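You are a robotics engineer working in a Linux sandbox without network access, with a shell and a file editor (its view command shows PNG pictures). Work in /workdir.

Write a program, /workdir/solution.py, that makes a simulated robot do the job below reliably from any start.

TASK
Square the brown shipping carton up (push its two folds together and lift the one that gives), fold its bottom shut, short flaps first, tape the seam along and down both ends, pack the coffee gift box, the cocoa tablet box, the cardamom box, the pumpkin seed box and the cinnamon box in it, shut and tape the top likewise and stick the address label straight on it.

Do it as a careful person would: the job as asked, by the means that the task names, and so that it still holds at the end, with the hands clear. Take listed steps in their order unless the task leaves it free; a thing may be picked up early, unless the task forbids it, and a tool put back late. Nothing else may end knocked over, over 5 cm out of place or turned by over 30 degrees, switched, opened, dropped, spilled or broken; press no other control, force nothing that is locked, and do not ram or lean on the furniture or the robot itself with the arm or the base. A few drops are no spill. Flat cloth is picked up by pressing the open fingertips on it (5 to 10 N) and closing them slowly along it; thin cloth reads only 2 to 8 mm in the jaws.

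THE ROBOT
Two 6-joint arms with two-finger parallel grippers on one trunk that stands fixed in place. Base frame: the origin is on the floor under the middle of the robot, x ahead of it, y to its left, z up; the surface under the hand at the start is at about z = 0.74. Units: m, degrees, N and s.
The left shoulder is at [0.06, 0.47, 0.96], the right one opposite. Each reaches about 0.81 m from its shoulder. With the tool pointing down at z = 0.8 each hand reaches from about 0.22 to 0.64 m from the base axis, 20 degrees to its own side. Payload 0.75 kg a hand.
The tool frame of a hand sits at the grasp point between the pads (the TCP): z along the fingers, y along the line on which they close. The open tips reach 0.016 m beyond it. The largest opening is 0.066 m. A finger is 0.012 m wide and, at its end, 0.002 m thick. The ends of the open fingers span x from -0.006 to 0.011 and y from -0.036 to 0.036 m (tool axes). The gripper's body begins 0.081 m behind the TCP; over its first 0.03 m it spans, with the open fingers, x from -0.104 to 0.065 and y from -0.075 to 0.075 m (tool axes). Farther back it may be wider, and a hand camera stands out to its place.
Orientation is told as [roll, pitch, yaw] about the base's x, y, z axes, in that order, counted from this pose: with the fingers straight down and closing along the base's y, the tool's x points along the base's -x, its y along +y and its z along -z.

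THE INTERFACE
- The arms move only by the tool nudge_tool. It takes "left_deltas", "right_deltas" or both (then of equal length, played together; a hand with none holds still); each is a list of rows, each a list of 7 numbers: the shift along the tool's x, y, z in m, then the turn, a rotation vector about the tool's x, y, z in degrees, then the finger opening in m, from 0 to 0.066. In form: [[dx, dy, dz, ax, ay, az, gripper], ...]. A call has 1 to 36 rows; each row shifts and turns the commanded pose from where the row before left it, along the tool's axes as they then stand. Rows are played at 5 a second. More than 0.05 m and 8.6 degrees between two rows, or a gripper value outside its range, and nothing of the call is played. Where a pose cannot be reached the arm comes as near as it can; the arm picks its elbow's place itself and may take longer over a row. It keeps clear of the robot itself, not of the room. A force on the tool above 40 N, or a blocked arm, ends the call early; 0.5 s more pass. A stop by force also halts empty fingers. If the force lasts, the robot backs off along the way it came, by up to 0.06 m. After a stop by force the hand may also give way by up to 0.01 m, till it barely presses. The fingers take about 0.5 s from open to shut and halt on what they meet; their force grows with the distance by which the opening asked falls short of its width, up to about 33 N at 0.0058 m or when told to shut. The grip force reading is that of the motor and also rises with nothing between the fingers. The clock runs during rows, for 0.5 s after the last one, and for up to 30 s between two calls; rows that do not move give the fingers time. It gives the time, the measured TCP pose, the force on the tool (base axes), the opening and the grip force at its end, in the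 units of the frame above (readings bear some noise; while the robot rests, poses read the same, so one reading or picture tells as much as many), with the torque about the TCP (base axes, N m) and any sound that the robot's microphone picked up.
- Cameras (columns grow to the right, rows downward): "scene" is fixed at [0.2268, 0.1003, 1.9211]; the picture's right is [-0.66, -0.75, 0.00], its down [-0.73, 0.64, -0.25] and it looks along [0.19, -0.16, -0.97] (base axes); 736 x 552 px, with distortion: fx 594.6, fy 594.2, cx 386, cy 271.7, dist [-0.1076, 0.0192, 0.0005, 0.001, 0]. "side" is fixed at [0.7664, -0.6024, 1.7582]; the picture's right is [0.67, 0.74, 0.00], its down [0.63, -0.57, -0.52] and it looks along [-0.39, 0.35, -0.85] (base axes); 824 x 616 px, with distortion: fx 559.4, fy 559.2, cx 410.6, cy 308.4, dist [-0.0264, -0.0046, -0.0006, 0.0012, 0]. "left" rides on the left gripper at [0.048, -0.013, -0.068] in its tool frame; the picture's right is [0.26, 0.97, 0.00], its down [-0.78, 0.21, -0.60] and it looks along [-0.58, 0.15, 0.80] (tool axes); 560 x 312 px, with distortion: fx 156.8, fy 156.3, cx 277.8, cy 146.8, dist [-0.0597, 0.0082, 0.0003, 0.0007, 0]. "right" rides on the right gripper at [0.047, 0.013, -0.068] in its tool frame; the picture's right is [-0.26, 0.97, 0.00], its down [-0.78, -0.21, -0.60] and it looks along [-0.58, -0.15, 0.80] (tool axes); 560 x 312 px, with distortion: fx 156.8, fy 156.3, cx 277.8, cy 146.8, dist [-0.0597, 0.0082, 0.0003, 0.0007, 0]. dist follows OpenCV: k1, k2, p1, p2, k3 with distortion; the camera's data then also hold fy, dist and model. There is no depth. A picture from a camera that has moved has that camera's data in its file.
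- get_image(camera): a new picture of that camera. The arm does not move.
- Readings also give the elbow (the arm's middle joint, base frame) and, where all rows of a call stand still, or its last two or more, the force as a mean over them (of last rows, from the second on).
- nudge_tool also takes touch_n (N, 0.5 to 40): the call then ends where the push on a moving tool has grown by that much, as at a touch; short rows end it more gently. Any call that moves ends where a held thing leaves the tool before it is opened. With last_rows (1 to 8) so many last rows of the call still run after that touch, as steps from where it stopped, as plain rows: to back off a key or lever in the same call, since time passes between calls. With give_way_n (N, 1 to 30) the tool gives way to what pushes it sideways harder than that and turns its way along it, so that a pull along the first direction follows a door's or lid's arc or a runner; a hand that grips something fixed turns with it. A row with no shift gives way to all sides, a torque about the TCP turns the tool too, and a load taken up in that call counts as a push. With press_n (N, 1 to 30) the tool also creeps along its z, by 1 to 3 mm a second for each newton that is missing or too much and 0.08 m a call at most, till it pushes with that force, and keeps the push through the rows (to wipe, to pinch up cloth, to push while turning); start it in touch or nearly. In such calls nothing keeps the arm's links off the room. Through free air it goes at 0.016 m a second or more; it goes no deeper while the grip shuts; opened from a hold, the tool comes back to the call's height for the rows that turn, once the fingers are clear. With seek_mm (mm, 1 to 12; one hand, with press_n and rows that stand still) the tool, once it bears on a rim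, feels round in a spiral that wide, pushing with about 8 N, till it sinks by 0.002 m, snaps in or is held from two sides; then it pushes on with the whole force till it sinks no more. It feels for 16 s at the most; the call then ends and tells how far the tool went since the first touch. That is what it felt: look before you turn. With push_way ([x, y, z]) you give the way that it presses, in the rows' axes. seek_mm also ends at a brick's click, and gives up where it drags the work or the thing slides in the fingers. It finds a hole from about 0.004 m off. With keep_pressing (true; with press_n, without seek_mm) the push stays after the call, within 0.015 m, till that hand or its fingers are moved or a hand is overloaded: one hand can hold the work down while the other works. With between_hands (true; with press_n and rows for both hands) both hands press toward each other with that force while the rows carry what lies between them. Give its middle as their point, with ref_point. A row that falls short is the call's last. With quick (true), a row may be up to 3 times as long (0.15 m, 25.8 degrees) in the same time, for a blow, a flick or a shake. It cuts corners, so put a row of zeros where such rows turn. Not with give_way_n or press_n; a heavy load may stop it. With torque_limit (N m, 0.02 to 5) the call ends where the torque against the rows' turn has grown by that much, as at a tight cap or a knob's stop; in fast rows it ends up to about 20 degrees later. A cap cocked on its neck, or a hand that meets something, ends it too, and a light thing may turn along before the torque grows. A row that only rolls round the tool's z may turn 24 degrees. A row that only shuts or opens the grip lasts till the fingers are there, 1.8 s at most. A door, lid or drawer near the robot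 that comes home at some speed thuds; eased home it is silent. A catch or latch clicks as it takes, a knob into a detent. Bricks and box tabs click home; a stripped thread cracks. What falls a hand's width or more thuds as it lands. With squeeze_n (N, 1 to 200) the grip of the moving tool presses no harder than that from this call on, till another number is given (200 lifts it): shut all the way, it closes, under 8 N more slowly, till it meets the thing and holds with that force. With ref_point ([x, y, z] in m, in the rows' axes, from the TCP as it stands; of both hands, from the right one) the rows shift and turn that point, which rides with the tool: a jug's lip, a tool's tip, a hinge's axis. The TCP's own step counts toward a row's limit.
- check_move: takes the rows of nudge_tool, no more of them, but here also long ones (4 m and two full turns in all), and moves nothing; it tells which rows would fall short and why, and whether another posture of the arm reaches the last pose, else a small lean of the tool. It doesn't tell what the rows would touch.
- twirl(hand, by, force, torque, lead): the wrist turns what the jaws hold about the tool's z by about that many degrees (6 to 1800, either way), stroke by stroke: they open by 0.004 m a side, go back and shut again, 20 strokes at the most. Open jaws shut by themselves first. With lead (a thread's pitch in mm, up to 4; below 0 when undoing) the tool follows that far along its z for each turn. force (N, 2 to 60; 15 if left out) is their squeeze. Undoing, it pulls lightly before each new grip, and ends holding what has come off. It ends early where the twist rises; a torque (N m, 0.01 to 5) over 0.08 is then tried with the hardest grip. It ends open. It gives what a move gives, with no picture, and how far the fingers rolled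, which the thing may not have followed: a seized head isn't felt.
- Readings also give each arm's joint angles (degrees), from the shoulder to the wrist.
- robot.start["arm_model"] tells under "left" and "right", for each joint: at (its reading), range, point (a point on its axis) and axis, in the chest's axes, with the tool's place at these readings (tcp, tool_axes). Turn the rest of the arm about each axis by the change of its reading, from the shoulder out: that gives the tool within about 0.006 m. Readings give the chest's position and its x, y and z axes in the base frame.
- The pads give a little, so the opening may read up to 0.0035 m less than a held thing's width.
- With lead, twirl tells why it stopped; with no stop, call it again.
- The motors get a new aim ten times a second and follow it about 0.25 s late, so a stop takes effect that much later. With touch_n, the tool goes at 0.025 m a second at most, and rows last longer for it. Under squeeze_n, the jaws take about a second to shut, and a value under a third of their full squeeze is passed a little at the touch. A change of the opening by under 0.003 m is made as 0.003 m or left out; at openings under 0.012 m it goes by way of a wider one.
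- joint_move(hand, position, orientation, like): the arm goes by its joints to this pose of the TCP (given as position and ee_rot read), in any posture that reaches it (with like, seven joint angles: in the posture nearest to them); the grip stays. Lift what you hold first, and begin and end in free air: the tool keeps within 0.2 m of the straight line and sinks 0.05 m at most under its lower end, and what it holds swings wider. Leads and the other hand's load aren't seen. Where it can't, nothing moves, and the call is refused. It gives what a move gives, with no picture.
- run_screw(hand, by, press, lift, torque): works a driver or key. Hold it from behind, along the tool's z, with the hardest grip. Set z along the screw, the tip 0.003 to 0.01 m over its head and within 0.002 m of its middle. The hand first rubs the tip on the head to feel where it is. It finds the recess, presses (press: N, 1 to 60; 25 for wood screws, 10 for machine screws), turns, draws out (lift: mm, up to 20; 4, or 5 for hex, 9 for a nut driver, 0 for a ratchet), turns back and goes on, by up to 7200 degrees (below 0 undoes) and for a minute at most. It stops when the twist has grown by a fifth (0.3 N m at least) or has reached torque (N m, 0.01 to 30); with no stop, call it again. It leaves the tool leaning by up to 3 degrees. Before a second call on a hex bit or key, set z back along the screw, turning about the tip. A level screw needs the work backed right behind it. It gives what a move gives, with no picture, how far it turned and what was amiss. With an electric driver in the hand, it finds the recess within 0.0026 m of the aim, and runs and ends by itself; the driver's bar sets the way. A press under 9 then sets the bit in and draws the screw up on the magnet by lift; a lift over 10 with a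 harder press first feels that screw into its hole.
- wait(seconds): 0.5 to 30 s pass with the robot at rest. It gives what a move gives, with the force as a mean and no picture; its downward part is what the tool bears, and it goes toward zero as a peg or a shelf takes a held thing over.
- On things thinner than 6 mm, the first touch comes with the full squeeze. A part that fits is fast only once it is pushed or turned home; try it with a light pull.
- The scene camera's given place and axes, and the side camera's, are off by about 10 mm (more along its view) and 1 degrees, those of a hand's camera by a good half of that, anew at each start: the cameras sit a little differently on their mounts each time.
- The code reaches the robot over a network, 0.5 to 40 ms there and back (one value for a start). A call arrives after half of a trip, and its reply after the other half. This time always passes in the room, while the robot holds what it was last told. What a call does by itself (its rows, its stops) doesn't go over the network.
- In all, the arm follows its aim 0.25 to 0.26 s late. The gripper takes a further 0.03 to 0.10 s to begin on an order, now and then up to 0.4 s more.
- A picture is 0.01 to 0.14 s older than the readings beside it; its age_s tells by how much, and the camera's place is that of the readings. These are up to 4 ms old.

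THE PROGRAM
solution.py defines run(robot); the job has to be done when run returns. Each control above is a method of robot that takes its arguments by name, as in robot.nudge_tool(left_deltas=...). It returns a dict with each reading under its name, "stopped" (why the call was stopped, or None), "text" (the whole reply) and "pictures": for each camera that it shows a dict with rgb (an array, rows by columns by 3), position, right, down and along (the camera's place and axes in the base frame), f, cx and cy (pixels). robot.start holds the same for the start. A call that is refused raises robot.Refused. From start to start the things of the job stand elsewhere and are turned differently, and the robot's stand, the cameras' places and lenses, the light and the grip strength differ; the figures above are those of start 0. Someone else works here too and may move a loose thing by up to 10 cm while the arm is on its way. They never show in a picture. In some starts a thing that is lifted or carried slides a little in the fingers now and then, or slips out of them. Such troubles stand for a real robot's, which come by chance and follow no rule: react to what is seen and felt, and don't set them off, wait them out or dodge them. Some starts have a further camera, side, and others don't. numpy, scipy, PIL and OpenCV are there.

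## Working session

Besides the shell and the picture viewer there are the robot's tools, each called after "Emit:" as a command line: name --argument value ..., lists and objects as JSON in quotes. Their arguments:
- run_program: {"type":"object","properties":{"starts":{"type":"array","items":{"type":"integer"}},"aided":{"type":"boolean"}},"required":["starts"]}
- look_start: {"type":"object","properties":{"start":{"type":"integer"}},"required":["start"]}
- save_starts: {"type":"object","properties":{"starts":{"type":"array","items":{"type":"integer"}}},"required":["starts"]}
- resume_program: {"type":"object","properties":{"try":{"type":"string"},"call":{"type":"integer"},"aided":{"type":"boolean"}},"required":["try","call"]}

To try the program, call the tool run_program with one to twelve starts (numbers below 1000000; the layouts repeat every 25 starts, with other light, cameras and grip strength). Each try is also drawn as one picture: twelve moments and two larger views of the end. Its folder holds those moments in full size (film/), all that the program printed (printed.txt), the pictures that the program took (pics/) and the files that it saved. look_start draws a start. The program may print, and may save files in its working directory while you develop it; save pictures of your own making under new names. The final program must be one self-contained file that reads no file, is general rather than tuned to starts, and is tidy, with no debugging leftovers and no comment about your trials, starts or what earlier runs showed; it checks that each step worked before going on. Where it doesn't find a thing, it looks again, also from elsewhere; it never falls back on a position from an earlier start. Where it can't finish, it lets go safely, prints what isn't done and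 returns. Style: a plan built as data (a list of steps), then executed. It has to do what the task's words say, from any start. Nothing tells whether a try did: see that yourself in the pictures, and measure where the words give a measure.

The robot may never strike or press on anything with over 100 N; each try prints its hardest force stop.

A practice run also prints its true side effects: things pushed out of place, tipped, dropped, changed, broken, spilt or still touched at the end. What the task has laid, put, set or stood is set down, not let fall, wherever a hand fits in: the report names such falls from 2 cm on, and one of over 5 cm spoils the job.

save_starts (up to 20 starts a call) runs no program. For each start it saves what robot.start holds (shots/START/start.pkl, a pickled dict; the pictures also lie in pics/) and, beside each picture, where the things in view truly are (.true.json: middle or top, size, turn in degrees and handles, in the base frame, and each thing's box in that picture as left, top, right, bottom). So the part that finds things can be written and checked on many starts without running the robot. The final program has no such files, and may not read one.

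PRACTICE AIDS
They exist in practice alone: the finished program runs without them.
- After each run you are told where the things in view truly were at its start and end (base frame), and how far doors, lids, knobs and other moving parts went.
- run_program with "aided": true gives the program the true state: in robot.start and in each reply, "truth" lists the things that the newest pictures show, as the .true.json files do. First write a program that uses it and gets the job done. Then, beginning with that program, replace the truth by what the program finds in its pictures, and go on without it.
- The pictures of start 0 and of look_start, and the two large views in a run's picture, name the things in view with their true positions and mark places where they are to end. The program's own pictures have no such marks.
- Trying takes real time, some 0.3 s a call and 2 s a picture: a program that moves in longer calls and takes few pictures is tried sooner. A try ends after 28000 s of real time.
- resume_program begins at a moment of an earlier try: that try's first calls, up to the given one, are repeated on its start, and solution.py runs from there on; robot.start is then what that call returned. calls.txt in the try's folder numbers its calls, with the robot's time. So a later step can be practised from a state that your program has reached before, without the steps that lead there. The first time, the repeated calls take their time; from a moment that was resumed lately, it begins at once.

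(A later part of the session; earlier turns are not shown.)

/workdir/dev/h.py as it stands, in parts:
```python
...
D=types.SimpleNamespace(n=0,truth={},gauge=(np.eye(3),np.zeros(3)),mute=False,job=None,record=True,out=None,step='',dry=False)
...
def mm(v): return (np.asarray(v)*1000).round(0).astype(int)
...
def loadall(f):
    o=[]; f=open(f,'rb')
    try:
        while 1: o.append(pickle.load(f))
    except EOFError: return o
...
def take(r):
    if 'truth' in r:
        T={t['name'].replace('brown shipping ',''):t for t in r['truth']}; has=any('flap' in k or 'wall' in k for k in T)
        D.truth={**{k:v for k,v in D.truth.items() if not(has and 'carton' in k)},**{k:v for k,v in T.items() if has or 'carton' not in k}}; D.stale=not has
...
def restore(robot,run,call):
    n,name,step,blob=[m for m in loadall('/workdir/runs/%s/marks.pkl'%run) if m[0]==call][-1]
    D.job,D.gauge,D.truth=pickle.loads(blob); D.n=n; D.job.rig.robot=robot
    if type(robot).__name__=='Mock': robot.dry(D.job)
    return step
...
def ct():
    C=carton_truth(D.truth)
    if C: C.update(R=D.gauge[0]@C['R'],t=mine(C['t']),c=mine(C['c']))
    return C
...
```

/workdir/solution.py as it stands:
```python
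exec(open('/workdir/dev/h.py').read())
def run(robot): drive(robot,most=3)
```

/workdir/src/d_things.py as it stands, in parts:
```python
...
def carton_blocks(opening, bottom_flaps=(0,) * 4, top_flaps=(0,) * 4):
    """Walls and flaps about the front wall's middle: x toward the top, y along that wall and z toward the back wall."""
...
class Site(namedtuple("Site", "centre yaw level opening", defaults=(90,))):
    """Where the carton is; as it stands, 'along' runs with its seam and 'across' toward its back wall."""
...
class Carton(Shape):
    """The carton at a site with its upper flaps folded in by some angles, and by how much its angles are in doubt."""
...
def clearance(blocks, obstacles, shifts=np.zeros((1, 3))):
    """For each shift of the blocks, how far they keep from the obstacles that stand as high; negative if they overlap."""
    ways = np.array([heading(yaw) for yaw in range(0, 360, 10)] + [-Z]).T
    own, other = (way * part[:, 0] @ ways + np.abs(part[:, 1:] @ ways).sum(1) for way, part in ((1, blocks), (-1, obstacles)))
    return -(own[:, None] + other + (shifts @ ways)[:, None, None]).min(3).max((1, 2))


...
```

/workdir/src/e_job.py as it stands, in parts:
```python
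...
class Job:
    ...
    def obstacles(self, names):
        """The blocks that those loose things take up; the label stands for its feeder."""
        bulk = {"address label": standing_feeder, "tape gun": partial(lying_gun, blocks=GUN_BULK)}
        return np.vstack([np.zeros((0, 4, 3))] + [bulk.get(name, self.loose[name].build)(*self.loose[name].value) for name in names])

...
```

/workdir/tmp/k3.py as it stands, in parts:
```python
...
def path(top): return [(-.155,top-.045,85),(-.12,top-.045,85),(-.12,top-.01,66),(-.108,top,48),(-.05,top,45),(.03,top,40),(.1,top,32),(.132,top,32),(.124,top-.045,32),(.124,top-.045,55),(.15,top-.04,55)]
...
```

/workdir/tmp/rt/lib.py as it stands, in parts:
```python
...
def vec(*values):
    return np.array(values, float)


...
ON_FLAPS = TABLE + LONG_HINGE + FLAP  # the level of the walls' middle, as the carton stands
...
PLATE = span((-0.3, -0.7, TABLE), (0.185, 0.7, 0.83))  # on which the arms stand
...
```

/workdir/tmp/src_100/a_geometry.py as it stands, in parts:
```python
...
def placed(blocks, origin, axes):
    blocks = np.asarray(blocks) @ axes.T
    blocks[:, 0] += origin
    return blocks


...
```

View /workdir/runs/112_start11/film.png

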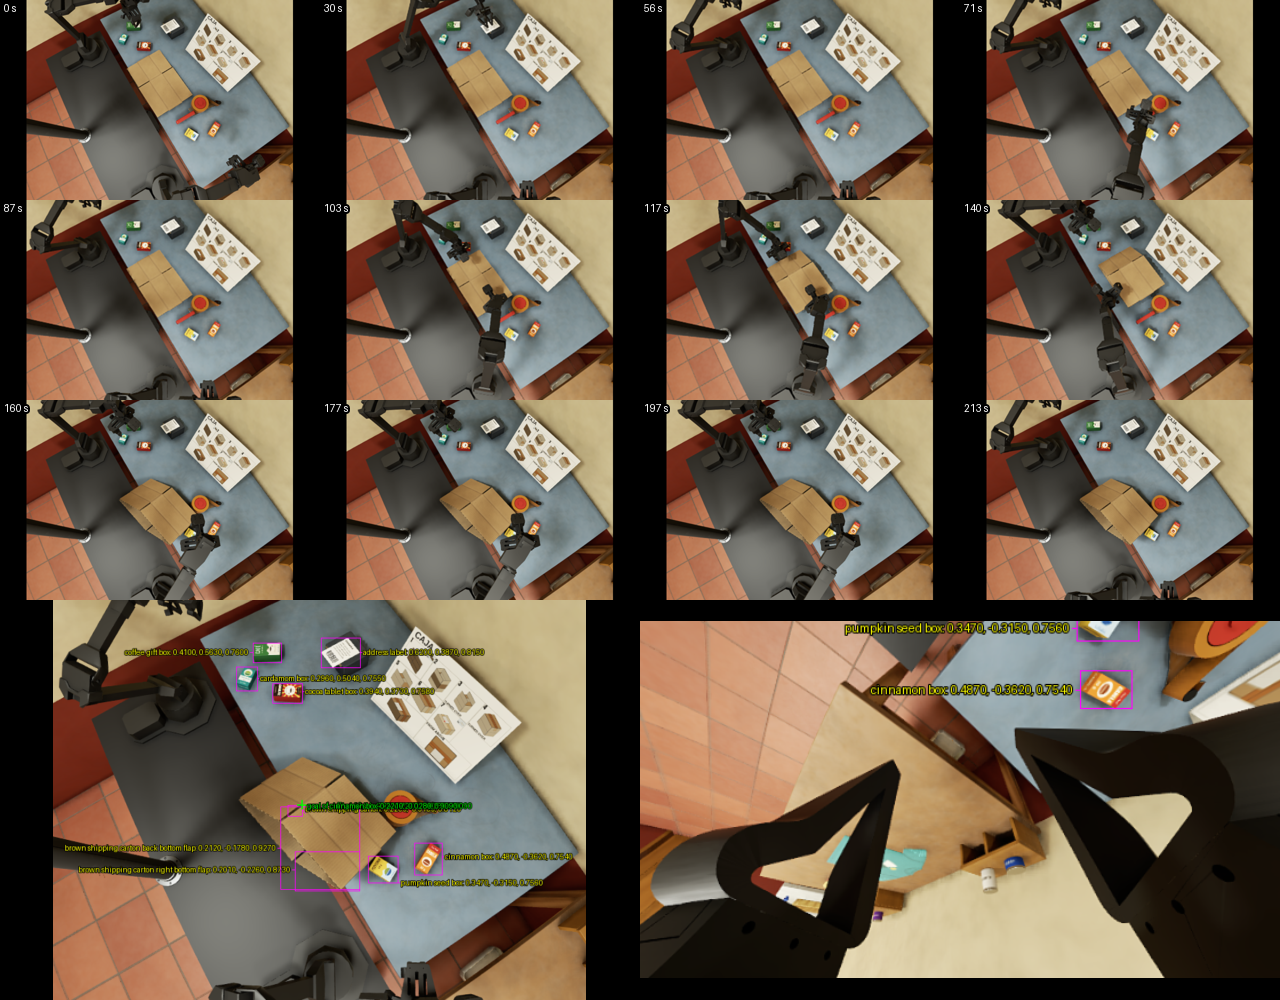

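```bash
cd /workdir; cat dev/h.py | head -220; cat dev/clash.py
```

```text
"""development harness: builds src into one module, logs, records replies, checkpoints the job"""
import sys,glob,pickle,os,copy,types,time,json,traceback
_src=''.join(open(f).read() for f in sorted(glob.glob('/workdir/src/*.py')))
_path='/workdir/tmp/lib_%d.py'%os.getpid() if os.getcwd()=='/workdir' else os.path.abspath('lib.py')
if os.getcwd()!='/workdir': open(_path,'w').write(_src)
else:
    import linecache; linecache.cache[_path]=(len(_src),None,_src.splitlines(True),_path)
lib=types.ModuleType('lib'); sys.modules['lib']=lib; exec(compile(_src,_path,'exec'),lib.__dict__)
from lib import *
sys.path.insert(0,'/workdir/dev')
from truth import carton_truth,gun_truth
np.set_printoptions(precision=4,suppress=True,linewidth=200)
D=types.SimpleNamespace(n=0,truth={},gauge=(np.eye(3),np.zeros(3)),mute=False,job=None,record=True,out=None,step='',dry=False)
def log(*a):
    if D.out: print(*a,file=D.out); return
    with open('log.txt','a') as f: print(*a,file=f)
lib.log=log; lib.DRY=False
def mm(v): return (np.asarray(v)*1000).round(0).astype(int)
lib.mm=mm
def loadall(f):
    o=[]; f=open(f,'rb')
    try:
        while 1: o.append(pickle.load(f))
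    except EOFError: return o
def pack(r):
    r=dict(r); r['pictures']={k:{**p,'rgb':cv2.imencode('.png',p['rgb'])[1]} for k,p in r.get('pictures',{}).items()}; return r
def unpack(r):
    r=dict(r); r['pictures']={k:{**p,'rgb':cv2.imdecode(p['rgb'],1)} for k,p in r.get('pictures',{}).items()}; return r
def take(r):
    if 'truth' in r:
        T={t['name'].replace('brown shipping ',''):t for t in r['truth']}; has=any('flap' in k or 'wall' in k for k in T)
        D.truth={**{k:v for k,v in D.truth.items() if not(has and 'carton' in k)},**{k:v for k,v in T.items() if has or 'carton' not in k}}; D.stale=not has
_call=Rig.call
def call(s,name,**kw):
    D.n+=1; k=len(s.sounds)
    try: r=_call(s,name,**kw)
    except s.robot.Refused as e:
        log('REFUSED',D.n,name,str(e)[:100])
        if D.record: pickle.dump((D.n,name,None),open('replies.pkl','ab'))
        raise
    take(r)
    if 'left_position' in r: D.F=[vec(*r[k+'_contact_force']).round().astype(int) for k in SIDES]
    if D.record: pickle.dump((D.n,name,pack(r)),open('replies.pkl','ab'))
    if r.get('stopped'): log('STOP',D.n,r['stopped'][:90])
    if [x for x in s.sounds[k:] if not(D.mute and x=='rip')]: log('SND',D.n,*s.sounds[k:])
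    if 'out of reach' in r['text']: log('REACH',D.n)
    return r
Rig.call=call
Rig.__getstate__=lambda s:{k:v for k,v in s.__dict__.items() if k!='robot'}
def mark(name,step=None):
    if D.record: pickle.dump((D.n,name,step,pickle.dumps((D.job,D.gauge,D.truth))),open('marks.pkl','ab'))
    log('MARK',D.n,name)
lib.mark=mark
def restore(robot,run,call):
    n,name,step,blob=[m for m in loadall('/workdir/runs/%s/marks.pkl'%run) if m[0]==call][-1]
    D.job,D.gauge,D.truth=pickle.loads(blob); D.n=n; D.job.rig.robot=robot
    if type(robot).__name__=='Mock': robot.dry(D.job)
    return step
def setgauge():
    C=carton_truth(D.truth); c=D.job.carton
    if C: R=rot_z(c.yaw-yaw_of(C['R'][:,0])); D.gauge=R,c.centre-R@flat(C['t'])
def mine(p): return D.gauge[0]@vec(*p)+D.gauge[1]
def ct():
    C=carton_truth(D.truth)
    if C: C.update(R=D.gauge[0]@C['R'],t=mine(C['t']),c=mine(C['c']))
    return C
def angles(tag=''):
    if D.dry: return
    C=ct()
    if not C: return log(tag,D.n,'no truth')
    R=C['R']; up=abs(R[2,0])>.7
    log(tag,D.n,'STALE'*getattr(D,'stale',0),'th=%.0f'%C['th'],'c' if up else 'o',mm(C['c' if up else 't']),'yaw=%.1f'%yaw_of(R[:,1 if up else 0]),'tilt=%.0f'%np.degrees(np.arccos(abs(R[2,0 if up else 2]))),'roll=%.0f'%np.degrees(np.arccos(-R[2,0])),*['%s=%.0f'%(k,v) for k,v in sorted(C['fl'].items(),key=lambda kv:kv[0][::-1]) if abs(v)>3],'lag',*[mm(a.lag) for a in D.job.rig.arms.values()])
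lib.angles=angles
def forces(tag=''): log(tag,D.n,*[x for a,F in zip(D.job.rig.arms.values(),D.F) for x in('|',mm(a.tips),'lag',mm(a.lag),'F',F)])
lib.forces=forces
def snap(cam,tag=''):
    r=D.job.rig.call('get_image',camera=cam); cv2.imwrite('im%03d_%s_%s.png'%(D.n,tag,cam),r['pictures'][cam]['rgb'][:,:,::-1])
lib.snap=snap
def stepname(step):
    f=getattr(step,'func',step); k=getattr(step,'keywords',{})
    return f.__name__+('_'+k['name'][:4] if 'name' in k else '')
def logged(step,key,skip=None):
    def go(job,*a):
        if skip and skip(key): return
        name=stepname(step); mark(name,key); t0=time.process_time()
        try: step(job,*a)
        except Trouble as e: log('TROUBLE',D.n,name,e); angles('at'); D.troubles+=1; raise
        except Exception: log('CRASH',D.n,traceback.format_exc()[-700:]); D.troubles+=99; raise
        if name=='survey': setgauge(); calib(job)
        angles('done %.0fs'%(time.process_time()-t0))
        if name==D.upto: mark('end',key and (key[0],key[1]+1)); raise Halt()
    return go
class Halt(BaseException): pass
def drive(robot,source=None,upto=None,most=3):
    """run PLAN from its start or from the mark source=(run, call); gives up after so many troubles"""
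    D.upto=upto; D.troubles=0; first=[(0,0)]
    if source: first[0]=restore(robot,*source); job=D.job
    else: job=D.job=Job(robot); take(robot.start); D.record and pickle.dump((0,'start',pack(robot.start)),open('replies.pkl','ab'))
    lib.PLAN=[(n,[logged(st,(i,j),lambda key:key<first[0]) for j,st in enumerate(steps)]) for i,(n,steps) in enumerate(PLAN)]
    lib.survey=lib.PLAN[0][1][0]; rv=logged(review,None); lg=logged(let_go,None)
    def again(job): first[0]=(0,0) if not source else (first[0][0],0); rv(job)
    def leave(job):
        lg(job)
        if D.troubles>=most: raise Halt()
    lib.review=again; lib.let_go=leave; lib.print=lambda *a:(print(*a),log('PRINT',*a))
    try: log('PRINT','The carton is done' if all(carry_out(job,steps) for _,steps in lib.PLAN) else 'Not done')
    except Halt: pass
class Replay:
    """gives back the recorded replies of a run"""
    class Refused(Exception): pass
    def __init__(s,run,call=0):
        s.R={n:(name,r) for n,name,r in loadall('/workdir/runs/%s/replies.pkl'%run)}; s.start=unpack(s.R[0][1]) if 0 in s.R else None; s.n=call; D.record=False; D.out=sys.stdout; D.n=call
    def __getattr__(s,name):
        def f(**kw):
            s.n+=1
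            while s.R[s.n][0]!=name: s.n+=1
            if s.R[s.n][1] is None: raise s.Refused()
            return unpack(s.R[s.n][1])
        return f
def montage(ims,cols,name='m',scale=1):
    h=max(i.shape[0] for i in ims); w=max(i.shape[1] for i in ims); ims=list(ims)+[np.zeros((1,1,3),np.uint8)]*(-len(ims)%cols)
    P=[cv2.copyMakeBorder(np.uint8(i),0,h-i.shape[0],0,w-i.shape[1],0) for i in ims]
    M=np.vstack([np.hstack(P[i:i+cols]) for i in range(0,len(P),cols)])
    cv2.imwrite('/workdir/tmp/%s.png'%name,cv2.resize(M,None,fx=scale,fy=scale,interpolation=cv2.INTER_AREA)[:,:,::-1])
def draw(V,S,k=1):
    im=cv2.resize(np.uint8(V.rgb),None,fx=k,fy=k,interpolation=cv2.INTER_CUBIC); V.place()
    for sh in S:
        e=Sighting(V,sh,3)
        if not len(e.found): continue
        ok=np.zeros(len(e.found),bool); ok[e.found]=np.abs(e.misses())<1.2
        for p,o in zip(V.project(e.points()),ok): cv2.circle(im,tuple(((p+.5)*k).astype(int)),int(k>1),(0,255,0) if o else (255,0,255),-1)
    return im
lib.draw=draw
def calib(job):
    o=[]
    for n,sh in job.loose.items():
        t=D.truth.get(n) or D.truth.get('red '+n)
        if t:
            p=mine(t['handles'][0] if 'gun' in n else t['centre']); o.append('%s %s %.1f'%(n[:4],mm(sh.value[:2]-p[:2]),wrap(sh.yaw-t['yaw']-(0 if 'gun' in n else 90)-yaw_of(D.gauge[0][:,0]),180)))
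    log('  gauge',mm(mine((.45,0,0))-vec(.45,0,0))[:2],'%.2f'%yaw_of(D.gauge[0][:,0]),'edge %.3f'%job.near_edge,*o)
    for a in job.rig.arms.values(): log('  ',a.side,a.offsets.value.round(1),mm(a.seat.value[:3]),a.seat.value[3:5].round(1),mm(a.mount.value[:3]))
def report(job,shape,views,sightings):
    C=ct(); v=shape.value; e=''
    if C:
        up=abs(C['R'][2,0])>.7; e='err %s yaw %.1f th %.1f'%(mm(v[:2]-C['c' if up else 't'][:2]),wrap(v[2]-yaw_of(C['R'][:,1 if up else 0]),180),v[3]-C['th'])
    log('  seen',D.n,mm(v[:2]),v[2:].round(0).astype(int),e,'match',*['%.2f'%match([s]) for s in sightings])
    if D.record: cv2.imwrite('fit%03d.jpg'%D.n,np.vstack([cv2.resize(draw(views[0],[shape]),(560,420))]+[draw(V,[shape]) for V in views[1:]])[:,:,::-1])
lib.report=report
def seen(job,name,view,sightings):
    sh=job.loose[name]; t=D.truth.get(name) or D.truth.get('red '+name); e=''
    if t: p=mine(t['handles'][0] if 'gun' in name else t['centre']); e='err %s %.1f'%(mm(sh.value[:2]-p[:2]),wrap(sh.yaw-t['yaw']-(0 if 'gun' in name else 90)-yaw_of(D.gauge[0][:,0]),180))
    log('  over',D.n,name[:4],mm(sh.value[:2]),'%.0f'%sh.yaw,e,'match %.2f'%match(sightings))
    if D.record: cv2.imwrite('fit%03d.jpg'%D.n,draw(view,[sh],2)[:,:,::-1])
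lib.seen=seen
def confirmed(job,name,view,merit):
    if merit<.7 or view.arm: log('  confirm',D.n,name[:4],'hand' if view.arm else 'scene','%.2f'%merit)
lib.confirmed=confirmed
def keep(view):
    if D.record: cv2.imwrite('tape%03d.jpg'%D.n,np.uint8(view.rgb)[:,:,::-1])
lib.keep=keep
def truegun():
    """roller and axes of the gun in the right hand"""
    t=gun_truth(D.truth)
    if not t or D.dry: return None,None
    d=D.gauge[0]@t['d']; z=-D.job.rig.right.pose.R[:,2]; z=unit(z-d*(d@z)); G=np.c_[d,np.cross(z,d),z]@rot_z(-10.2)
    return mine(t['h'])+G@ROLLER,G
def inhand(tag=''):
    r,G=truegun(); a=D.job.rig.right; P=a.pose
    if r is not None: log(tag,D.n,'roller in hand',mm((r-P.p)@P.R),'turn',rotvec(P.R.T@G@DOWN@rot_z(180)).round(1),'gap',a.gap,'lag',mm(a.lag),a.q.round(0).astype(int))
lib.inhand=inhand
def rolled(tag,want):
    r,G=truegun(); C=ct(); a=D.job.rig.right; site=D.job.site
    if r is None or not C: return
    t=heading(yaw_of(C['R'][:,1])); t=t*np.sign(t@site.along); M=np.array([t,np.cross(t,Z),Z]); x=-G[:,0]
    log(tag,D.n,'want',mm(want[:2]),want[2],'true',mm(M@(r-C['c'])),'al %.0f'%np.degrees(np.arctan2(x[2],x@t)),'ax',np.degrees(M@G[:,2])[[0,2]].round().astype(int),'lag',mm(M@a.lag),'slid',mm(M@(C['c']-site.centre))[:2],'%.1f'%wrap(yaw_of(t)-site.yaw),'fl',*['%.0f'%v for k,v in sorted(C['fl'].items()) if k[0] in 'fb' and v>20],'rips',D.job.rig.sounds.count('rip'))
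lib.rolled=rolled; D.mute=True
def boxlog(name,arm,tag):
    if D.dry: return
    t=D.truth.get(name); C=ct(); site=D.job.site; M=np.array([site.along,site.across,Z]); o=[]
    if t:
        c=mine(t['centre']); P=arm.pose
        o=['hand',mm((c-P.p)@P.R),'tilt',t.get('tilt')]+(['at',mm(M@(c-site.centre-FLOOR*Z)),'yaw %.0f'%wrap(t['yaw']-90+yaw_of(D.gauge[0][:,0])-site.yaw,180)] if tag!='lifted' else [])
    if C and tag not in('lifted','over'): o+=['slid',mm(M@(C['c']-site.centre))[:2],*['%s=%.0f'%(k,v) for k,v in C['fl'].items() if k[1]=='t' and abs(v)>3]]
    log('  ',name[:4],tag,D.n,*o,'lag',mm(M@arm.lag),'gap',arm.gap)
lib.boxlog=boxlog
def labellog(tag):
    if D.dry: return
    t=D.truth.get('address label'); f=D.truth.get('label feeder'); a=D.job.rig.left; site=D.job.site; M=np.array([site.along,site.across,Z])
    if t: c=mine(t['centre']); log('  label',tag,D.n,'hand',mm((c-a.tips)@a.pose.R),'site',mm(M@(c-site.at(0,0,LONG_HINGE))),'yaw',t['yaw'],'tilt',t['tilt'],'z',t['foot_top_z'],'size',t['size'],'feeder',f and (mm(f['centre'][:2]),f['yaw']),'gap',a.gap,'lag',mm(a.lag),mm(D.job.rig.right.lag))
    else: log('  label',tag,'unseen')
lib.labellog=labellog
exec(open('/workdir/dev/clash.py').read())
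def views_at(run,call,count=3):
    """job and the last pictures up to that call, offline"""
    run=os.path.basename(glob.glob('/workdir/runs/%s*'%run)[0]); D.record=False; D.out=sys.stdout
    n0=max(m[0] for m in loadall('/workdir/runs/%s/marks.pkl'%run) if m[0]<call); restore(None,run,n0); job=D.job
    RR=[x for x in loadall('/workdir/runs/%s/replies.pkl'%run) if n0<x[0]<=call and x[2]]; want=[n for n,k,r in RR if k=='get_image'][-count:]; V=[]
    for n,k,r in RR:
        take(r)
        if 'left_position' in r:
            for a in job.rig.arms.values(): a.read(r)
        if n in want: (cam,p),=unpack(r)['pictures'].items(); V.append(job.eyes.view(cam,p))
    return job,V
def trueshape():
    C=ct(); up=C['R'][2,0]; e='b' if up<0 else 't'; yaw=yaw_of(C['R'][:,1]*(1 if up<0 else -1)); o='fbrl' if up<0 else 'fblr'
    return Site(flat(C['c']),yaw,ON_FLAPS if up<0 else ON_BOTTOM,C['th'] if up<0 else 180-C['th']),[C['fl'].get(w+e,0) for w in o]
def wedgelog():
    if D.dry: return
    C=ct(); site=D.job.site; a=D.job.rig.right
    if not C: return
    t=heading(yaw_of(C['R'][:,1])); t=t*np.sign(t@site.along); M=np.array([t,np.cross(t,Z),Z])
    log('   right tips',mm(M@(a.tips-C['c'])-SHORT_HINGE*Z),'lag',mm(M@a.lag),'slid',mm(M@(C['c']-site.centre))[:2],'%.1f'%wrap(yaw_of(t)-site.yaw))
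lib.wedgelog=wedgelog
"""clearance checks (new library)"""
def boxpts(x0,x1,y0,y1,z0,z1,h=.012):
    a=[np.linspace(u,v,max(2,int((v-u)/h)+2)) for u,v in((x0,x1),(y0,y1),(z0,z1))]
    G=np.stack(np.meshgrid(*a,indexing='ij'),-1); m=np.ones(G.shape[:3],bool); m[1:-1,1:-1,1:-1]=0; return G[m]
def hand_parts(s,g):
    F=[]
    for z in np.arange(.016,-.082,-.008):
        w=min(.029,.006+(.016-z)*.33); o=min(.027,.002+(.016-z)*.4)
        F+=[(x,k*(g/2+y),z) for x in(-w,0,w) for y in(0,o) for k in(-1,1)]
    F=np.array(F)
    return dict(tip=F[F[:,2]>-.012],finger=F[F[:,2]<=-.012],rail=boxpts(-.025,.025,-.075,.075,-.107,-.081),motor=boxpts(-.045,.03,-.027,.027,-.225,-.1),
      d405=boxpts(-.113,-.04,-.023,.023,-.145,-.098),cam=boxpts(.03,.065,min(0,.03*s),max(0,.03*s),-.1,-.075))
def gunpts():
    a=np.radians(np.arange(0,360,15)); ring=lambda c,r:np.array([(c[0]+r*np.cos(t),c[1]+r*np.sin(t),z) for t in a for z in(-.028,0,.028)])
    P=np.vstack([boxpts(-.0625,.0625,-.015,.015,-.012,.012),ring((.124,.024),.054),ring((.23,-.028),.02),boxpts(.06,.24,-.04,0,-.028,.028)])
    return (P-vec(.045,0,0))@(DOWN@rot_z(180))
def body(arm,P,gun=False):
    D={n:P.p+X_@P.R.T for n,X_ in hand_parts(arm.sign,.066 if P.gap is None else P.gap).items()}
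    q=arm.joints_for(P)
    if q is not None:
        e,w,_=arm.links(q)[0]; u=unit(w-e); a=unit(np.cross(u,vec(.3,.5,.8))); b=np.cross(u,a)
        D['fore']=np.array([p+.035*(a*cos(t)+b*sin(t)) for p in np.linspace(e,w,16) for t in range(0,360,45)])
    if gun: D['gun']=P.p+gunpts()@P.R.T
    return D
def gap2(L,R,gun=False):
    A=body(Arm('left'),L); B=body(Arm('right'),R,gun); best=(9,'','')
    for n,x in A.items():
        T=cKDTree(x)
        for m,y in B.items(): best=min(best,(T.query(y)[0].min(),n,m))
    return '%.0f %s-%s'%(best[0]*1000,*best[1:])
def boxdist(X_,b):
    d=np.abs((X_-b[0])@b[1])-b[2]; return np.linalg.norm(np.maximum(d,0),axis=1)+np.minimum(d.max(1),0)
FIX={'table':(vec(.65,0,.70),np.eye(3),vec(.43,1,.04)),'plate':(vec(-.1,0,.80),np.eye(3),vec(.27,.7,.03))}
def panels(R,t,th,fl={}):
    d=vec(0,-cos(th),sin(th)); A=vec(0,-.12,.0015); B=vec(0,.12,.0015); P={}
    for n,c,e,h,hh in(('f',vec(0,0,.0015),Y,.12,.051),('b',vec(0,0,.0015)+.17*d,-Y,.12,.051),('r',A+.085*d,-d,.085,.047),('l',B+.085*d,d,.085,.047)):
        nin=np.cross(X,e); P[n]=(t+R@c,R@np.c_[X,e,nin],vec(hh,h,.002))
        for m,s in(('b',-1),('t',1)):
            a=fl.get(n+m,0); u=s*X*cos(a)+nin*sin(a)
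            P[n+m]=(t+R@(c+s*hh*X+.0425*u),R@np.c_[u,e,np.cross(u,e)],vec(.0425,h-.002,.002))
    return P
def clear(side,P,B={},lim=.012,skip=('tip',),gun=False):
    arm=Arm(side); q=arm.joints_for(P); out=[]
    if q is None: return ['UNREACH']
    if not within_limits(q,3): out.append('LIMIT%s'%q.round(0))
    for n,x in body(arm,P,gun).items():
        if n in skip: continue
        for m,b in {**B,**FIX}.items():
            d=boxdist(x,b).min()
            if d<lim: out.append('%s-%s:%.0f'%(n,m,d*1000))
    return out
```

```bash
cd /workdir; cat > tmp/s11.py <<'E'
import sys; sys.path.insert(0,'/workdir/dev')
from h import *
D.record=False; D.out=sys.stdout
run='112_start11'
restore(None,run,47); job=D.job
RR={n:r for n,k,r in loadall('runs/%s/replies.pkl'%run) if r}
names=['f','fb','ft','b','bb','bt','r','rb','rt','l','lb','lt']
print('gun',job.loose['tape gun'].value,'edge',job.near_edge)
for n in (50,51,52,53,54):
    take(RR[n]); C=ct()
    B=placed(carton_blocks(C['th'],[C['fl'].get(w+'b',0) for w in 'fbrl'],[C['fl'].get(w+'t',0) for w in 'fbrl']),C['t'],C['R'])
    print(n,{k:round(v) for k,v in C['fl'].items()})
    for k,b in zip(names,B):
        if k in('ft','bt'): print('   ',k,mm(b[0]+b[1]+b[2]),mm(b[0]+b[1]-b[2]))
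    for k in job.loose:
        c=clearance(B,job.obstacles([k]))[0]
        if c<.03: print('   ',k,mm(c))
site=Site(vec(.39,-.06,0),105,ON_FLAPS,45)
for y in np.arange(-.06,.09,.02):
    print(round(y,2),[int(1000*clearance(Carton(site._replace(centre=vec(x,y,0))).blocks,np.vstack([job.obstacles(job.loose),[PLATE]]))[0]) for x in np.arange(.31,.43,.02)])
E
python tmp/s11.py
```

```text
gun [ 0.3717 -0.2011  1.3813] edge 0.21599999999999986
50 {'bb': -8, 'rb': 0, 'fb': 0, 'lb': 0, 'bt': 0, 'rt': 1}
    ft [579 306 738] [592  71 738]
    bt [628 -84 799] [615 152 799]
    tape gun 25
    address label 26
    cocoa tablet box 28
51 {'bb': -16, 'rb': 0, 'fb': 0, 'lb': 0, 'bt': -6, 'rt': 1}
    ft [263 151 740] [324 -76 759]
    bt [ 468 -170  797] [406  57 778]
    tape gun -20
52 {'bb': -15, 'rb': 0, 'fb': 0, 'lb': 0, 'bt': -10, 'rt': 2}
    ft [256 149 738] [318 -78 760]
    bt [ 467 -169  797] [405  58 776]
    tape gun -23
53 {'bb': -4, 'rb': 0, 'fb': 0, 'lb': 0, 'bt': 0, 'rt': 1}
    ft [261 145 740] [327 -80 765]
    bt [ 468 -170  797] [401  55 773]
    tape gun -27
54 {'bb': -5, 'rb': 0, 'fb': 0, 'lb': 0, 'bt': 0, 'rt': 1}
    ft [260 139 740] [326 -87 761]
    bt [ 469 -171  798] [404  55 776]
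    tape gun -29
-0.06 [-29, -26, -16, -34, -54, -58]
-0.04 [-9, -8, -15, -35, -55, -58]
-0.02 [10, 4, -15, -35, -55, -54]
0.0 [18, 4, -15, -35, -38, -38]
0.02 [18, 4, -15, -18, -18, -18]
0.04 [18, 8, 2, 1, 1, 1]
0.06 [18, 25, 21, 21, 21, 21]
0.08 [18, 38, 40, 40, 40, 40]
```

```bash
cd /workdir; for r in runs/10[0-9]_* runs/11*; do grep -H -E "^(hang|up )" $r/log.txt | cut -c6-150; done | head -70
```

```text
100_start0/log.txt:hang [380 -80   0] 52  th=45 c [373 -79 900] yaw=102.7 tilt=0 bb=-6 lag [-2 -1 -1] [ 3 -5 -3]
100_start0/log.txt:up 0.004 56  th=45 c [374 -82 878] yaw=103.2 tilt=2 bb=-5 lag [-2 -1 -1] [ 6 -6  9]
100_start0/log.txt:up 167 roller in hand [173  28  -3] turn [0.5 2.7 0. ] gap 0.0217 lag [0 1 1] [ -35   26  104   71  109 -163]
100_start0/log.txt:up 395 roller in hand [172  27  -2] turn [ 0.5  2.9 -0.4] gap 0.0217 lag [-1  0  0] [ -36   26  105   71  109 -163]
100_start1/log.txt:hang [ 390 -100    0] 52  th=45 c [383 -96 905] yaw=102.7 tilt=2 bb=-3 lag [-3  2  0] [ 1 -2 -2]
100_start1/log.txt:up 0.004 56  th=45 c [ 386 -102  881] yaw=103.9 tilt=4 bb=-3 lag [-3  2  1] [ 6 -5  8]
100_start1/log.txt:up 133 roller in hand [178  26  -4] turn [0.4 2.3 0.5] gap 0.0218 lag [0 1 1] [ -31   26  105   73  109 -163]
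100_start1/log.txt:up 386 roller in hand [178  26   1] turn [0.1 0.7 0.6] gap 0.0218 lag [-1 -1  0] [ -31   26  106   73  109 -163]
100_start1/log.txt:up 477 roller in hand [178  26  -2] turn [0.4 2.1 0.8] gap 0.0218 lag [-1  1  0] [ -30   26  106   73  108 -163]
100_start1/log.txt:up 571 roller in hand [177  26   6] turn [-0.  -0.   0.6] gap 0.0218 lag [0 0 1] [ -30   26  106   74  108 -162]
100_start2/log.txt:hang [330 -20   0] 75  th=46 c [322 -15 898] yaw=102.8 tilt=2 bb=-5 lag [-2  2  7] [ 1 -2 -2]
100_start2/log.txt:up 0.011 78  th=46 c [322 -19 877] yaw=103.9 tilt=1 bb=-5 lag [-2  2  7] [ 2 -2  5]
100_start2/log.txt:up 151 roller in hand [178  27   0] turn [0.1 0.8 0. ] gap 0.0218 lag [0 0 0] [ -14   21  114   81   99 -162]
100_start2/log.txt:up 243 roller in hand [177  27  -2] turn [0.2 1.  0.1] gap 0.0218 lag [0 0 1] [ -14   22  114   80  100 -161]
100_start5/log.txt:hang [400  30   0] 51  th=45 c [415  71 898] yaw=95.2 tilt=17 lag [-1 -3 -2] [ 2 -2  7]
100_start5/log.txt:up 0.025 52  th=45 c [412  72 895] yaw=96.0 tilt=17 bb=-3 lag [-1 -3 -2] [-2  2 19]
100_start5/log.txt:up 131 roller in hand [176  26  -9] turn [ 0.6  3.5 -0.4] gap 0.0218 lag [-1  0  2] [  -7   24  110   83   97 -162]
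101_start1/log.txt:up 133 roller in hand [177  26 -24] turn [1.3 7.3 0.6] gap 0.0218 lag [ 0  0 -1] [ -31   27  106   73  109 -162]
102_start1/log.txt:up 131 roller in hand [176  25  -6] turn [0.6 3.6 0.5] gap 0.0218 lag [ 0  1 -1] [ -31   27  105   73  109 -163]
103_start2/log.txt:up 151 roller in hand [177  27  -1] turn [0.1 0.7 0.1] gap 0.0218 lag [0 1 1] [ -14   21  114   81   99 -162]
104_start5/log.txt:up 131 roller in hand [176  28 -12] turn [ 0.8  4.4 -0.1] gap 0.0218 lag [-1  0  0] [  -7   24  110   83   96 -162]
105_start1/log.txt:hang [ 390 -100    0] 52  th=46 c [381 -98 907] yaw=103.3 tilt=2 bb=-3 lag [-4 -1 -1] [ 0 -3  0]
105_start1/log.txt:up 0.004 56  th=46 c [ 381 -103  881] yaw=104.2 tilt=4 lag [-4 -1  0] [ 3 -5  7]
105_start1/log.txt:up 130 roller in hand [177  25   0] turn [0.3 1.8 0.4] gap 0.0218 lag [-1  1  1] [ -31   25  108   75  107 -160]
105_start2/log.txt:hang [330   0   0] 64  th=33 c [340  26 896] yaw=100.3 tilt=4 lag [-2  0  7] [ 5 -4  0]
105_start2/log.txt:up 0.018 66  th=33 c [341  21 881] yaw=101.5 tilt=2 lag [-2  0  7] [ 5 -3  6]
105_start2/log.txt:up 140 roller in hand [178  27  -1] turn [ 0.1  0.5 -0.1] gap 0.0218 lag [0 0 0] [  -9   25  107   79  102 -160]
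105_start2/log.txt:up 382 roller in hand [177  27  -6] turn [0.4 2.1 0. ] gap 0.0218 lag [0 0 1] [  -8   26  106   79  103 -160]
105_start5/log.txt:hang [400  30   0] 52  th=45 c [414  67 896] yaw=95.2 tilt=16 lag [-5 -1  0] [ 3 -1  4]
105_start5/log.txt:up 0.025 53  th=45 c [412  68 893] yaw=96.4 tilt=15 lag [-5 -1  0] [ 0  3 16]
105_start5/log.txt:up 130 roller in hand [176  26  -9] turn [ 0.6  3.1 -0.5] gap 0.0218 lag [0 0 3] [  -7   24  110   83   97 -160]
109_start5/log.txt:up 410 roller in hand [176  27  -7] turn [ 0.5  2.7 -0.5] gap 0.0218 lag [0 1 2] [  -6   25  109   83   97 -161]
111_start24/log.txt:hang [340  30   0] 51  th=46 c [339  54 896] yaw=99.5 tilt=11 roll=11 bb=-6 lag [-1 -1  4] [ 0 -1 -1]
111_start24/log.txt:up 0.025 52  th=46 c [339  54 891] yaw=100.0 tilt=11 roll=11 bb=-6 lag [-1 -1  4] [0 0 8]
111_start24/log.txt:up 126 roller in hand [177  30  -6] turn [ 0.3  1.8 -0.3] gap 0.0217 lag [-1  0  0] [  -6   26  107   81   98 -160]
111_start24/log.txt:up 354 roller in hand [176  28  -8] turn [ 0.4  2.3 -0.6] gap 0.0218 lag [-1  0  1] [  -6   25  108   82   98 -160]
111_start3/log.txt:hang [380 -80   0] 51  th=44 c [373 -77 896] yaw=102.8 tilt=2 roll=2 bb=-6 lag [-2  0 -1] [ 1 -7  1]
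111_start3/log.txt:up 0.011 54  th=43 c [371 -80 878] yaw=104.3 tilt=2 roll=2 bb=-5 lag [-3  0 -1] [ 2 -7 10]
111_start3/log.txt:up 128 roller in hand [172  26   5] turn [ 0.1  0.3 -1. ] gap 0.0218 lag [1 1 1] [ -27   26  105   72  110 -162]
111_start3/log.txt:up 415 roller in hand [174  26   3] turn [ 0.2  0.8 -0.7] gap 0.0218 lag [0 1 1] [ -27   26  105   72  111 -161]
111_start6/log.txt:hang [380 -70   0] 51  th=46 c [372 -67 903] yaw=103.2 tilt=2 roll=2 bb=-6 lag [-2 -1  4] [ 0 -3 -1]
111_start6/log.txt:up 0.004 55  th=46 c [373 -71 877] yaw=104.6 tilt=1 roll=1 bb=-6 lag [-2 -1  5] [ 3 -2  7]
111_start6/log.txt:up 131 roller in hand [176  27  -5] turn [0.4 2.4 0.2] gap 0.0218 lag [0 1 1] [ -17   21  114   77   99 -160]
111_start6/log.txt:up 361 roller in hand [177  28  -8] turn [0.5 3.  0.3] gap 0.0218 lag [1 0 1] [ -17   22  113   77  100 -159]
111_start8/log.txt:hang [400 -60   0] 63  th=46 c [397 -41 901] yaw=102.3 tilt=9 roll=9 bb=-7 lag [-1 -1  6] [-2  1  2]
111_start8/log.txt:up 0.011 66  th=44 c [396 -42 884] yaw=103.8 tilt=6 roll=6 bb=-6 lag [-1 -1  6] [-2  3 12]
111_start8/log.txt:up 142 roller in hand [179  25  -8] turn [ 0.5  2.7 -0.4] gap 0.0218 lag [ 0 -1  0] [ -19   28  103   72  107 -160]
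111_start8/log.txt:up 383 roller in hand [178  24  -8] turn [ 0.5  2.7 -0.9] gap 0.0218 lag [0 0 2] [ -18   29  102   72  108 -161]
112_start10/log.txt:hang [380 -80   0] 52  th=46 c [374 -80 901] yaw=103.1 tilt=2 roll=2 bb=-7 lag [-5  0  1] [ 2 -5 -2]
112_start10/log.txt:up 0.004 56  th=46 c [373 -85 878] yaw=104.2 tilt=1 roll=1 bb=-5 lag [-5  0  1] [ 5 -7  8]
112_start10/log.txt:up 133 roller in hand [174  26   5] turn [ 0.   0.  -1.5] gap 0.0217 lag [0 0 1] [ -28   24  108   74  107 -161]
112_start10/log.txt:up 371 roller in hand [174  30   4] turn [ 0.1  0.5 -0.3] gap 0.0217 lag [0 0 1] [ -28   24  108   74  108 -160]
112_start11/log.txt:hang [310 -10   0] 51  th=40 c [329  -8 900] yaw=105.1 tilt=14 roll=14 bb=-16 bt=-6 lag [-2  2  6] [ 1 -1 10]
112_start11/log.txt:up 0.025 52  th=40 c [327  -7 899] yaw=105.3 tilt=13 roll=13 bb=-15 bt=-10 lag [-2  2  6] [ 1  1 22]
112_start12/log.txt:hang [340  30   0] 51  th=45 c [341  49 891] yaw=99.8 tilt=11 roll=11 bb=-7 lag [0 2 1] [ 0 -2 -2]
112_start12/log.txt:up 0.025 52  th=44 c [340  50 888] yaw=100.8 tilt=9 roll=9 bb=-6 lag [0 2 1] [-1  1  9]
112_start12/log.txt:up 130 roller in hand [179  30  -3] turn [ 0.1  0.7 -0.1] gap 0.0219 lag [ 0  0 -1] [  -5   25  108   81   97 -160]
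112_start12/log.txt:up 368 roller in hand [177  30  -4] turn [0.2 1.1 0.1] gap 0.0216 lag [0 0 1] [  -5   26  107   80   98 -160]
112_start14/log.txt:hang [370 -60   0] 51  th=45 c [360 -53 902] yaw=102.3 tilt=3 roll=3 lag [-2  4  2] [ 1 -4  0]
112_start14/log.txt:up 0.011 54  th=45 c [357 -56 881] yaw=104.2 tilt=3 roll=3 lag [-2  4  2] [ 0 -2  6]
112_start14/log.txt:up 131 roller in hand [175  27   2] turn [ 0.1  0.4 -0.3] gap 0.0218 lag [-1  0  0] [ -19   28  102   70  110 -161]
112_start14/log.txt:up 373 roller in hand [174  28   1] turn [0.2 1.1 0.1] gap 0.0218 lag [0 0 1] [ -18   28  102   70  110 -161]
112_start15/log.txt:hang [340 -30   0] 51  th=44 c [332 -28 898] yaw=101.9 tilt=1 roll=1 bb=-4 lag [-4  0  1] [ 4 -5 -6]
112_start15/log.txt:up 0.011 54  th=44 c [333 -32 879] yaw=103.4 tilt=2 roll=2 bb=-4 lag [-4  1  1] [ 5 -5  2]
112_start15/log.txt:up 130 roller in hand [176  29   2] turn [-0.1 -0.4 -0.2] gap 0.0218 lag [-1  0  2] [ -13   27  105   78  104 -161]
112_start15/log.txt:up 375 roller in hand [177  28   2] turn [-0.  -0.2 -0.6] gap 0.0218 lag [1 1 2] [ -12   27  104   77  104 -161]
112_start9/log.txt:hang [380 -70   0] 62  th=45 c [372 -71 900] yaw=102.9 tilt=1 roll=1 bb=-6 lag [-2 -1  5] [ 1 -3  0]
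112_start9/log.txt:up 0.004 66  th=45 c [373 -75 878] yaw=103.7 tilt=2 roll=2 bb=-5 lag [-2 -1  5] [ 5 -4 11]
112_start9/log.txt:up 143 roller in hand [182  28 -17] turn [ 1.5  7.9 -0.9] gap 0.0217 lag [0 0 1] [ -22   25  108   74  106 -161]
112_start9/log.txt:up 386 roller in hand [177  29  -4] turn [ 0.4  2.  -0.2] gap 0.0217 lag [-1  1  0] [ -22   25  108   74  106 -161]
```

```bash
cd /workdir; cat tools/dry2.py; cat tools/res.sh tools/full.sh tools/sub.py; cat tools/brief.py
```

```text
"""kinematic dry run of the PLAN over layouts: python tools/dry2.py FROMSTEP(report) starts..."""
import warnings; warnings.simplefilter('ignore')
exec(open('/workdir/dev/shots.py').read())
class Mock:
    class Refused(Exception): pass
    def __init__(s,start): s.start=start
    def out(s,**k):
        r=dict(s.start,stopped=None,text='',pictures={})
        for side,a in s.job.rig.arms.items():
            pts,R,_=a.ideal(a.goal_q); r[side+'_position']=list(a.shoulder+pts[2]); r[side+'_ee_rot']=list(Rotation.from_matrix(R@DOWN).as_euler('xyz',degrees=True))
            r[side+'_joint angles']=list(np.insert(a.goal_q,2,0)); r[side+'_finger_gap']=a.goal_gap
        return r
    nudge_tool=joint_move=wait=out
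D.record=False; D.dry=True; D.out=open(os.devnull,'w'); lib.require=lambda c,m:None
class NoView:
    guesses=[None]
Eyes.look=lambda s,c='scene':NoView(); Job.confirm=lambda *a:True; Job.update=lambda *a,**k:[]; lib.card_shows=lambda *a:1; lib.Sighting=lambda *a:types.SimpleNamespace(misses=lambda:np.zeros(3),found=np.ones(3)); lib.fit=lambda *a:[]; lib.match=lambda s:1; lib.search=lambda *a:1; lib.seen=lib.report=lib.inhand=lib.rolled=lib.forces=lambda *a:None
if os.path.exists('/workdir/dev/drypatch.py'): exec(open('/workdir/dev/drypatch.py').read())
ROWS=[]; _play=Rig.play
def play(s,rows):
    n=len(next(iter(rows.values()))); ln=([0]+[f.lineno for f in traceback.extract_stack() if f.filename==_path and f.name not in('move','swing','follow','play','grip','back_off','come_down_to','swing_one','move_one')])[-1]
    for i in range(n): ROWS.append((ln,{k:rows[k][i] if k in rows else (a.goal_q,a.goal_gap) for k,a in s.arms.items()},set(rows),D.job.taken if D.job.taken and 'gun' in D.job.taken.name else None))
    return _play(s,rows)
Rig.play=play
_eased=Arm.eased; EAS=[]
def eased(s,P):
    Q=_eased(s,P); ln=([0]+[f.lineno for f in traceback.extract_stack() if f.filename==_path and f.name not in('move','swing','follow','plan','grip','back_off','come_down_to','swing_one','move_one')])[-1]
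    EAS.append((s.side[0],ln,norm(rotvec(P.R.T@Q.R)))); return Q
Arm.eased=eased
LINES=_src.splitlines()
def obst(job):
    O=dict(FIX)
    for n,B in ((n,job.obstacles([n])) for n in job.loose):
        for i,b in enumerate(B):
            h=np.linalg.norm(b[1:],axis=1); O[n[:5]+str(i)]=(b[0],(b[1:]/h[:,None]).T,h)
    return O
def check(job,name,O,W,s):
    arms=job.rig.arms
    def note(key,v,txt):
        if (name,key) not in W or v<W[name,key][0]: W[name,key]=(v,s,txt)
    for k,ln,a in EAS: note('%s%d ease'%(k,ln),-a,ln)
    for (ln,a,mv,_),(l2,b,_,_) in zip(ROWS,ROWS[1:]):
        for k in mv: note(k[0]+' speed',-np.abs(a[k][0]-b[k][0]).max(),l2); note('%s%d q5'%(k[0],ln),abs(a[k][0][4]) if 'swing' not in LINES[ln-1] and 'joints' not in LINES[ln-1] else 99,ln)
    for ln,row,moving,gun in ROWS[::2]:
        B={}
        for k,a in arms.items():
            q,gap=row[k]; P=a.pose_at(q,gap); B[k]=body(a,P,gun is not None and k=='right')
            if k not in moving: continue
            note(k[0]+' reach',-a.reach(P)*1000,ln); m=np.minimum(q-JOINT_MIN,JOINT_MAX-q); note(k[0]+' limit',m.min(),'%d q%d'%(ln,m.argmin()+1))
            for part,x in B[k].items():
                for m,b in O.items():
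                    if (m=='table' and part in('tip','finger','gun')) or np.linalg.norm(b[0]-P.p)>.45 and m not in FIX: continue
                    if part in('tip','finger','gun') and (m[:4] in name or m[:4]=='tape' and 'gun' in name): continue
                    note(k[0]+' obst',boxdist(x,b).min()*1000,'%d %s-%s'%(ln,part,m))
        L,R=(np.vstack(list(B[k].values())) for k in SIDES)
        if L[:,1].min()-R[:,1].max()<.06: note('hands',cKDTree(L).query(R,distance_upper_bound=.06)[0].min()*1000,ln)
LIM={'speed':-14,'q5':12,'ease':-10,'reach':-580,'limit':5,'obst':10,'hands':12}
if __name__=='__main__':
    names=sys.argv[1].split(','); W={}
    for s in map(int,sys.argv[2:] or range(25)):
        M=Mock(shot(s)[0]); D.job=M.job=job=Job(M); furnish(job,layout(s)); job.rig.swing(PARKED,PARKED)
        for name,step,*args in [(stepname(st),st) for _,steps in PLAN[1:] for st in steps]:
            del ROWS[:],EAS[:]; O=obst(job)
            try: step(job,*args)
            except Trouble as e: print(s,name,e,[f.lineno for f in traceback.extract_tb(e.__traceback__)][1:3]); break
            if name in names or names==['all']: check(job,name,O,W,s)
            if name==names[-1]: break
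    for (name,key),(v,s,txt) in W.items():
        if v<LIM[key.split()[-1]]: print('%-8s %-8s %5.0f start %2d %s | %s'%(name,key,v,s,txt,LINES[int(str(txt).split()[0])-1].strip()[:70]))
#!/bin/bash
# res.sh run call upto [most]
printf "exec(open('/workdir/dev/h.py').read())\ndef run(robot): drive(robot,('$1',$2),'$3',${4:-1})\n" > /workdir/solution.py
#!/bin/bash
printf "exec(open('/workdir/dev/h.py').read())\ndef run(robot): drive(robot,most=${1:-3})\n" > /workdir/solution.py
def sub(f,a,b,n=1):
    f='/workdir/src/'+f if '/' not in f else f
    s=open(f).read(); assert s.count(a)>=1,(f,a); assert n==0 or s.count(a)==1,('many',f,a); open(f,'w').write(s.replace(a,b))
def redef(f,name,new):
    """replace a top-level function"""
    import re
    f='/workdir/src/'+f; s=open(f).read(); i=s.index('def %s('%name); m=re.search(r'\n\n\n',s[i:])
    open(f,'w').write(s[:i]+new.strip('\n')+(s[i+m.start():] if m else '\n'))
"""python tools/brief.py run [context lines]"""
import sys,glob,re,os
ctx=int(sys.argv[2]) if len(sys.argv)>2 else 6
for d in sorted(sum((glob.glob('/workdir/runs/%s*'%r) for r in sys.argv[1].split(',')),[]),key=lambda d:(d.split('_')[0],int(d.split('start')[-1]))):
    if not os.path.exists(d+'/log.txt'): print(d,'no log'); continue
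    L=[re.sub(r' +',' ',l.rstrip().replace('np.float64','').replace(' tilt=0','')).replace('[ ','[') for l in open(d+'/log.txt')]
    print('==',os.path.basename(d)); step=''; ev=[]; shown=-1
    for i,l in enumerate(L):
        if l.startswith('MARK'): step=l.split()[2]; at=l.split()[1]
        elif l.startswith(('TROUBLE','CRASH')):
            if ev: print('  ','; '.join(ev)); ev=[]
            print('  @',step,at)
            for x in L[max(i-ctx,shown+1):i+(12 if l[0]=='C' else 2)]:
                if not x.startswith('MARK'): print('    ',x[:165])
            shown=i+1
        elif l.startswith(('STOP','REFUSED','REACH')) or l.startswith('SND') and not(l.endswith('snap') and 'tape' in step): ev.append('%s:%s'%(step,re.sub(r'stopped in |the force on the tool passed its limit at|\(the read.*','',l)[:70]))
        elif l.startswith(('PRINT Not','PRINT The','PRINT While')): ev.append(l[6:50])
        elif l.startswith('lid') and float(l.split()[-1])<.85 and int(l.split()[1])>9: ev.append(l[:12])
        elif l.startswith(' confirm') and 'hand' in l and float(l.split()[-1])<.68: ev.append(l)
        elif l.startswith(' orange') and min(map(float,l[l.index('[')+1:l.index(']')].split()))<.11: ev.append(l)
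        elif l.startswith('label'): ev.append(re.sub(r'(\.\d\d)\d+',r'\1',l))
    print('  ','; '.join(ev),'| last',step)
```

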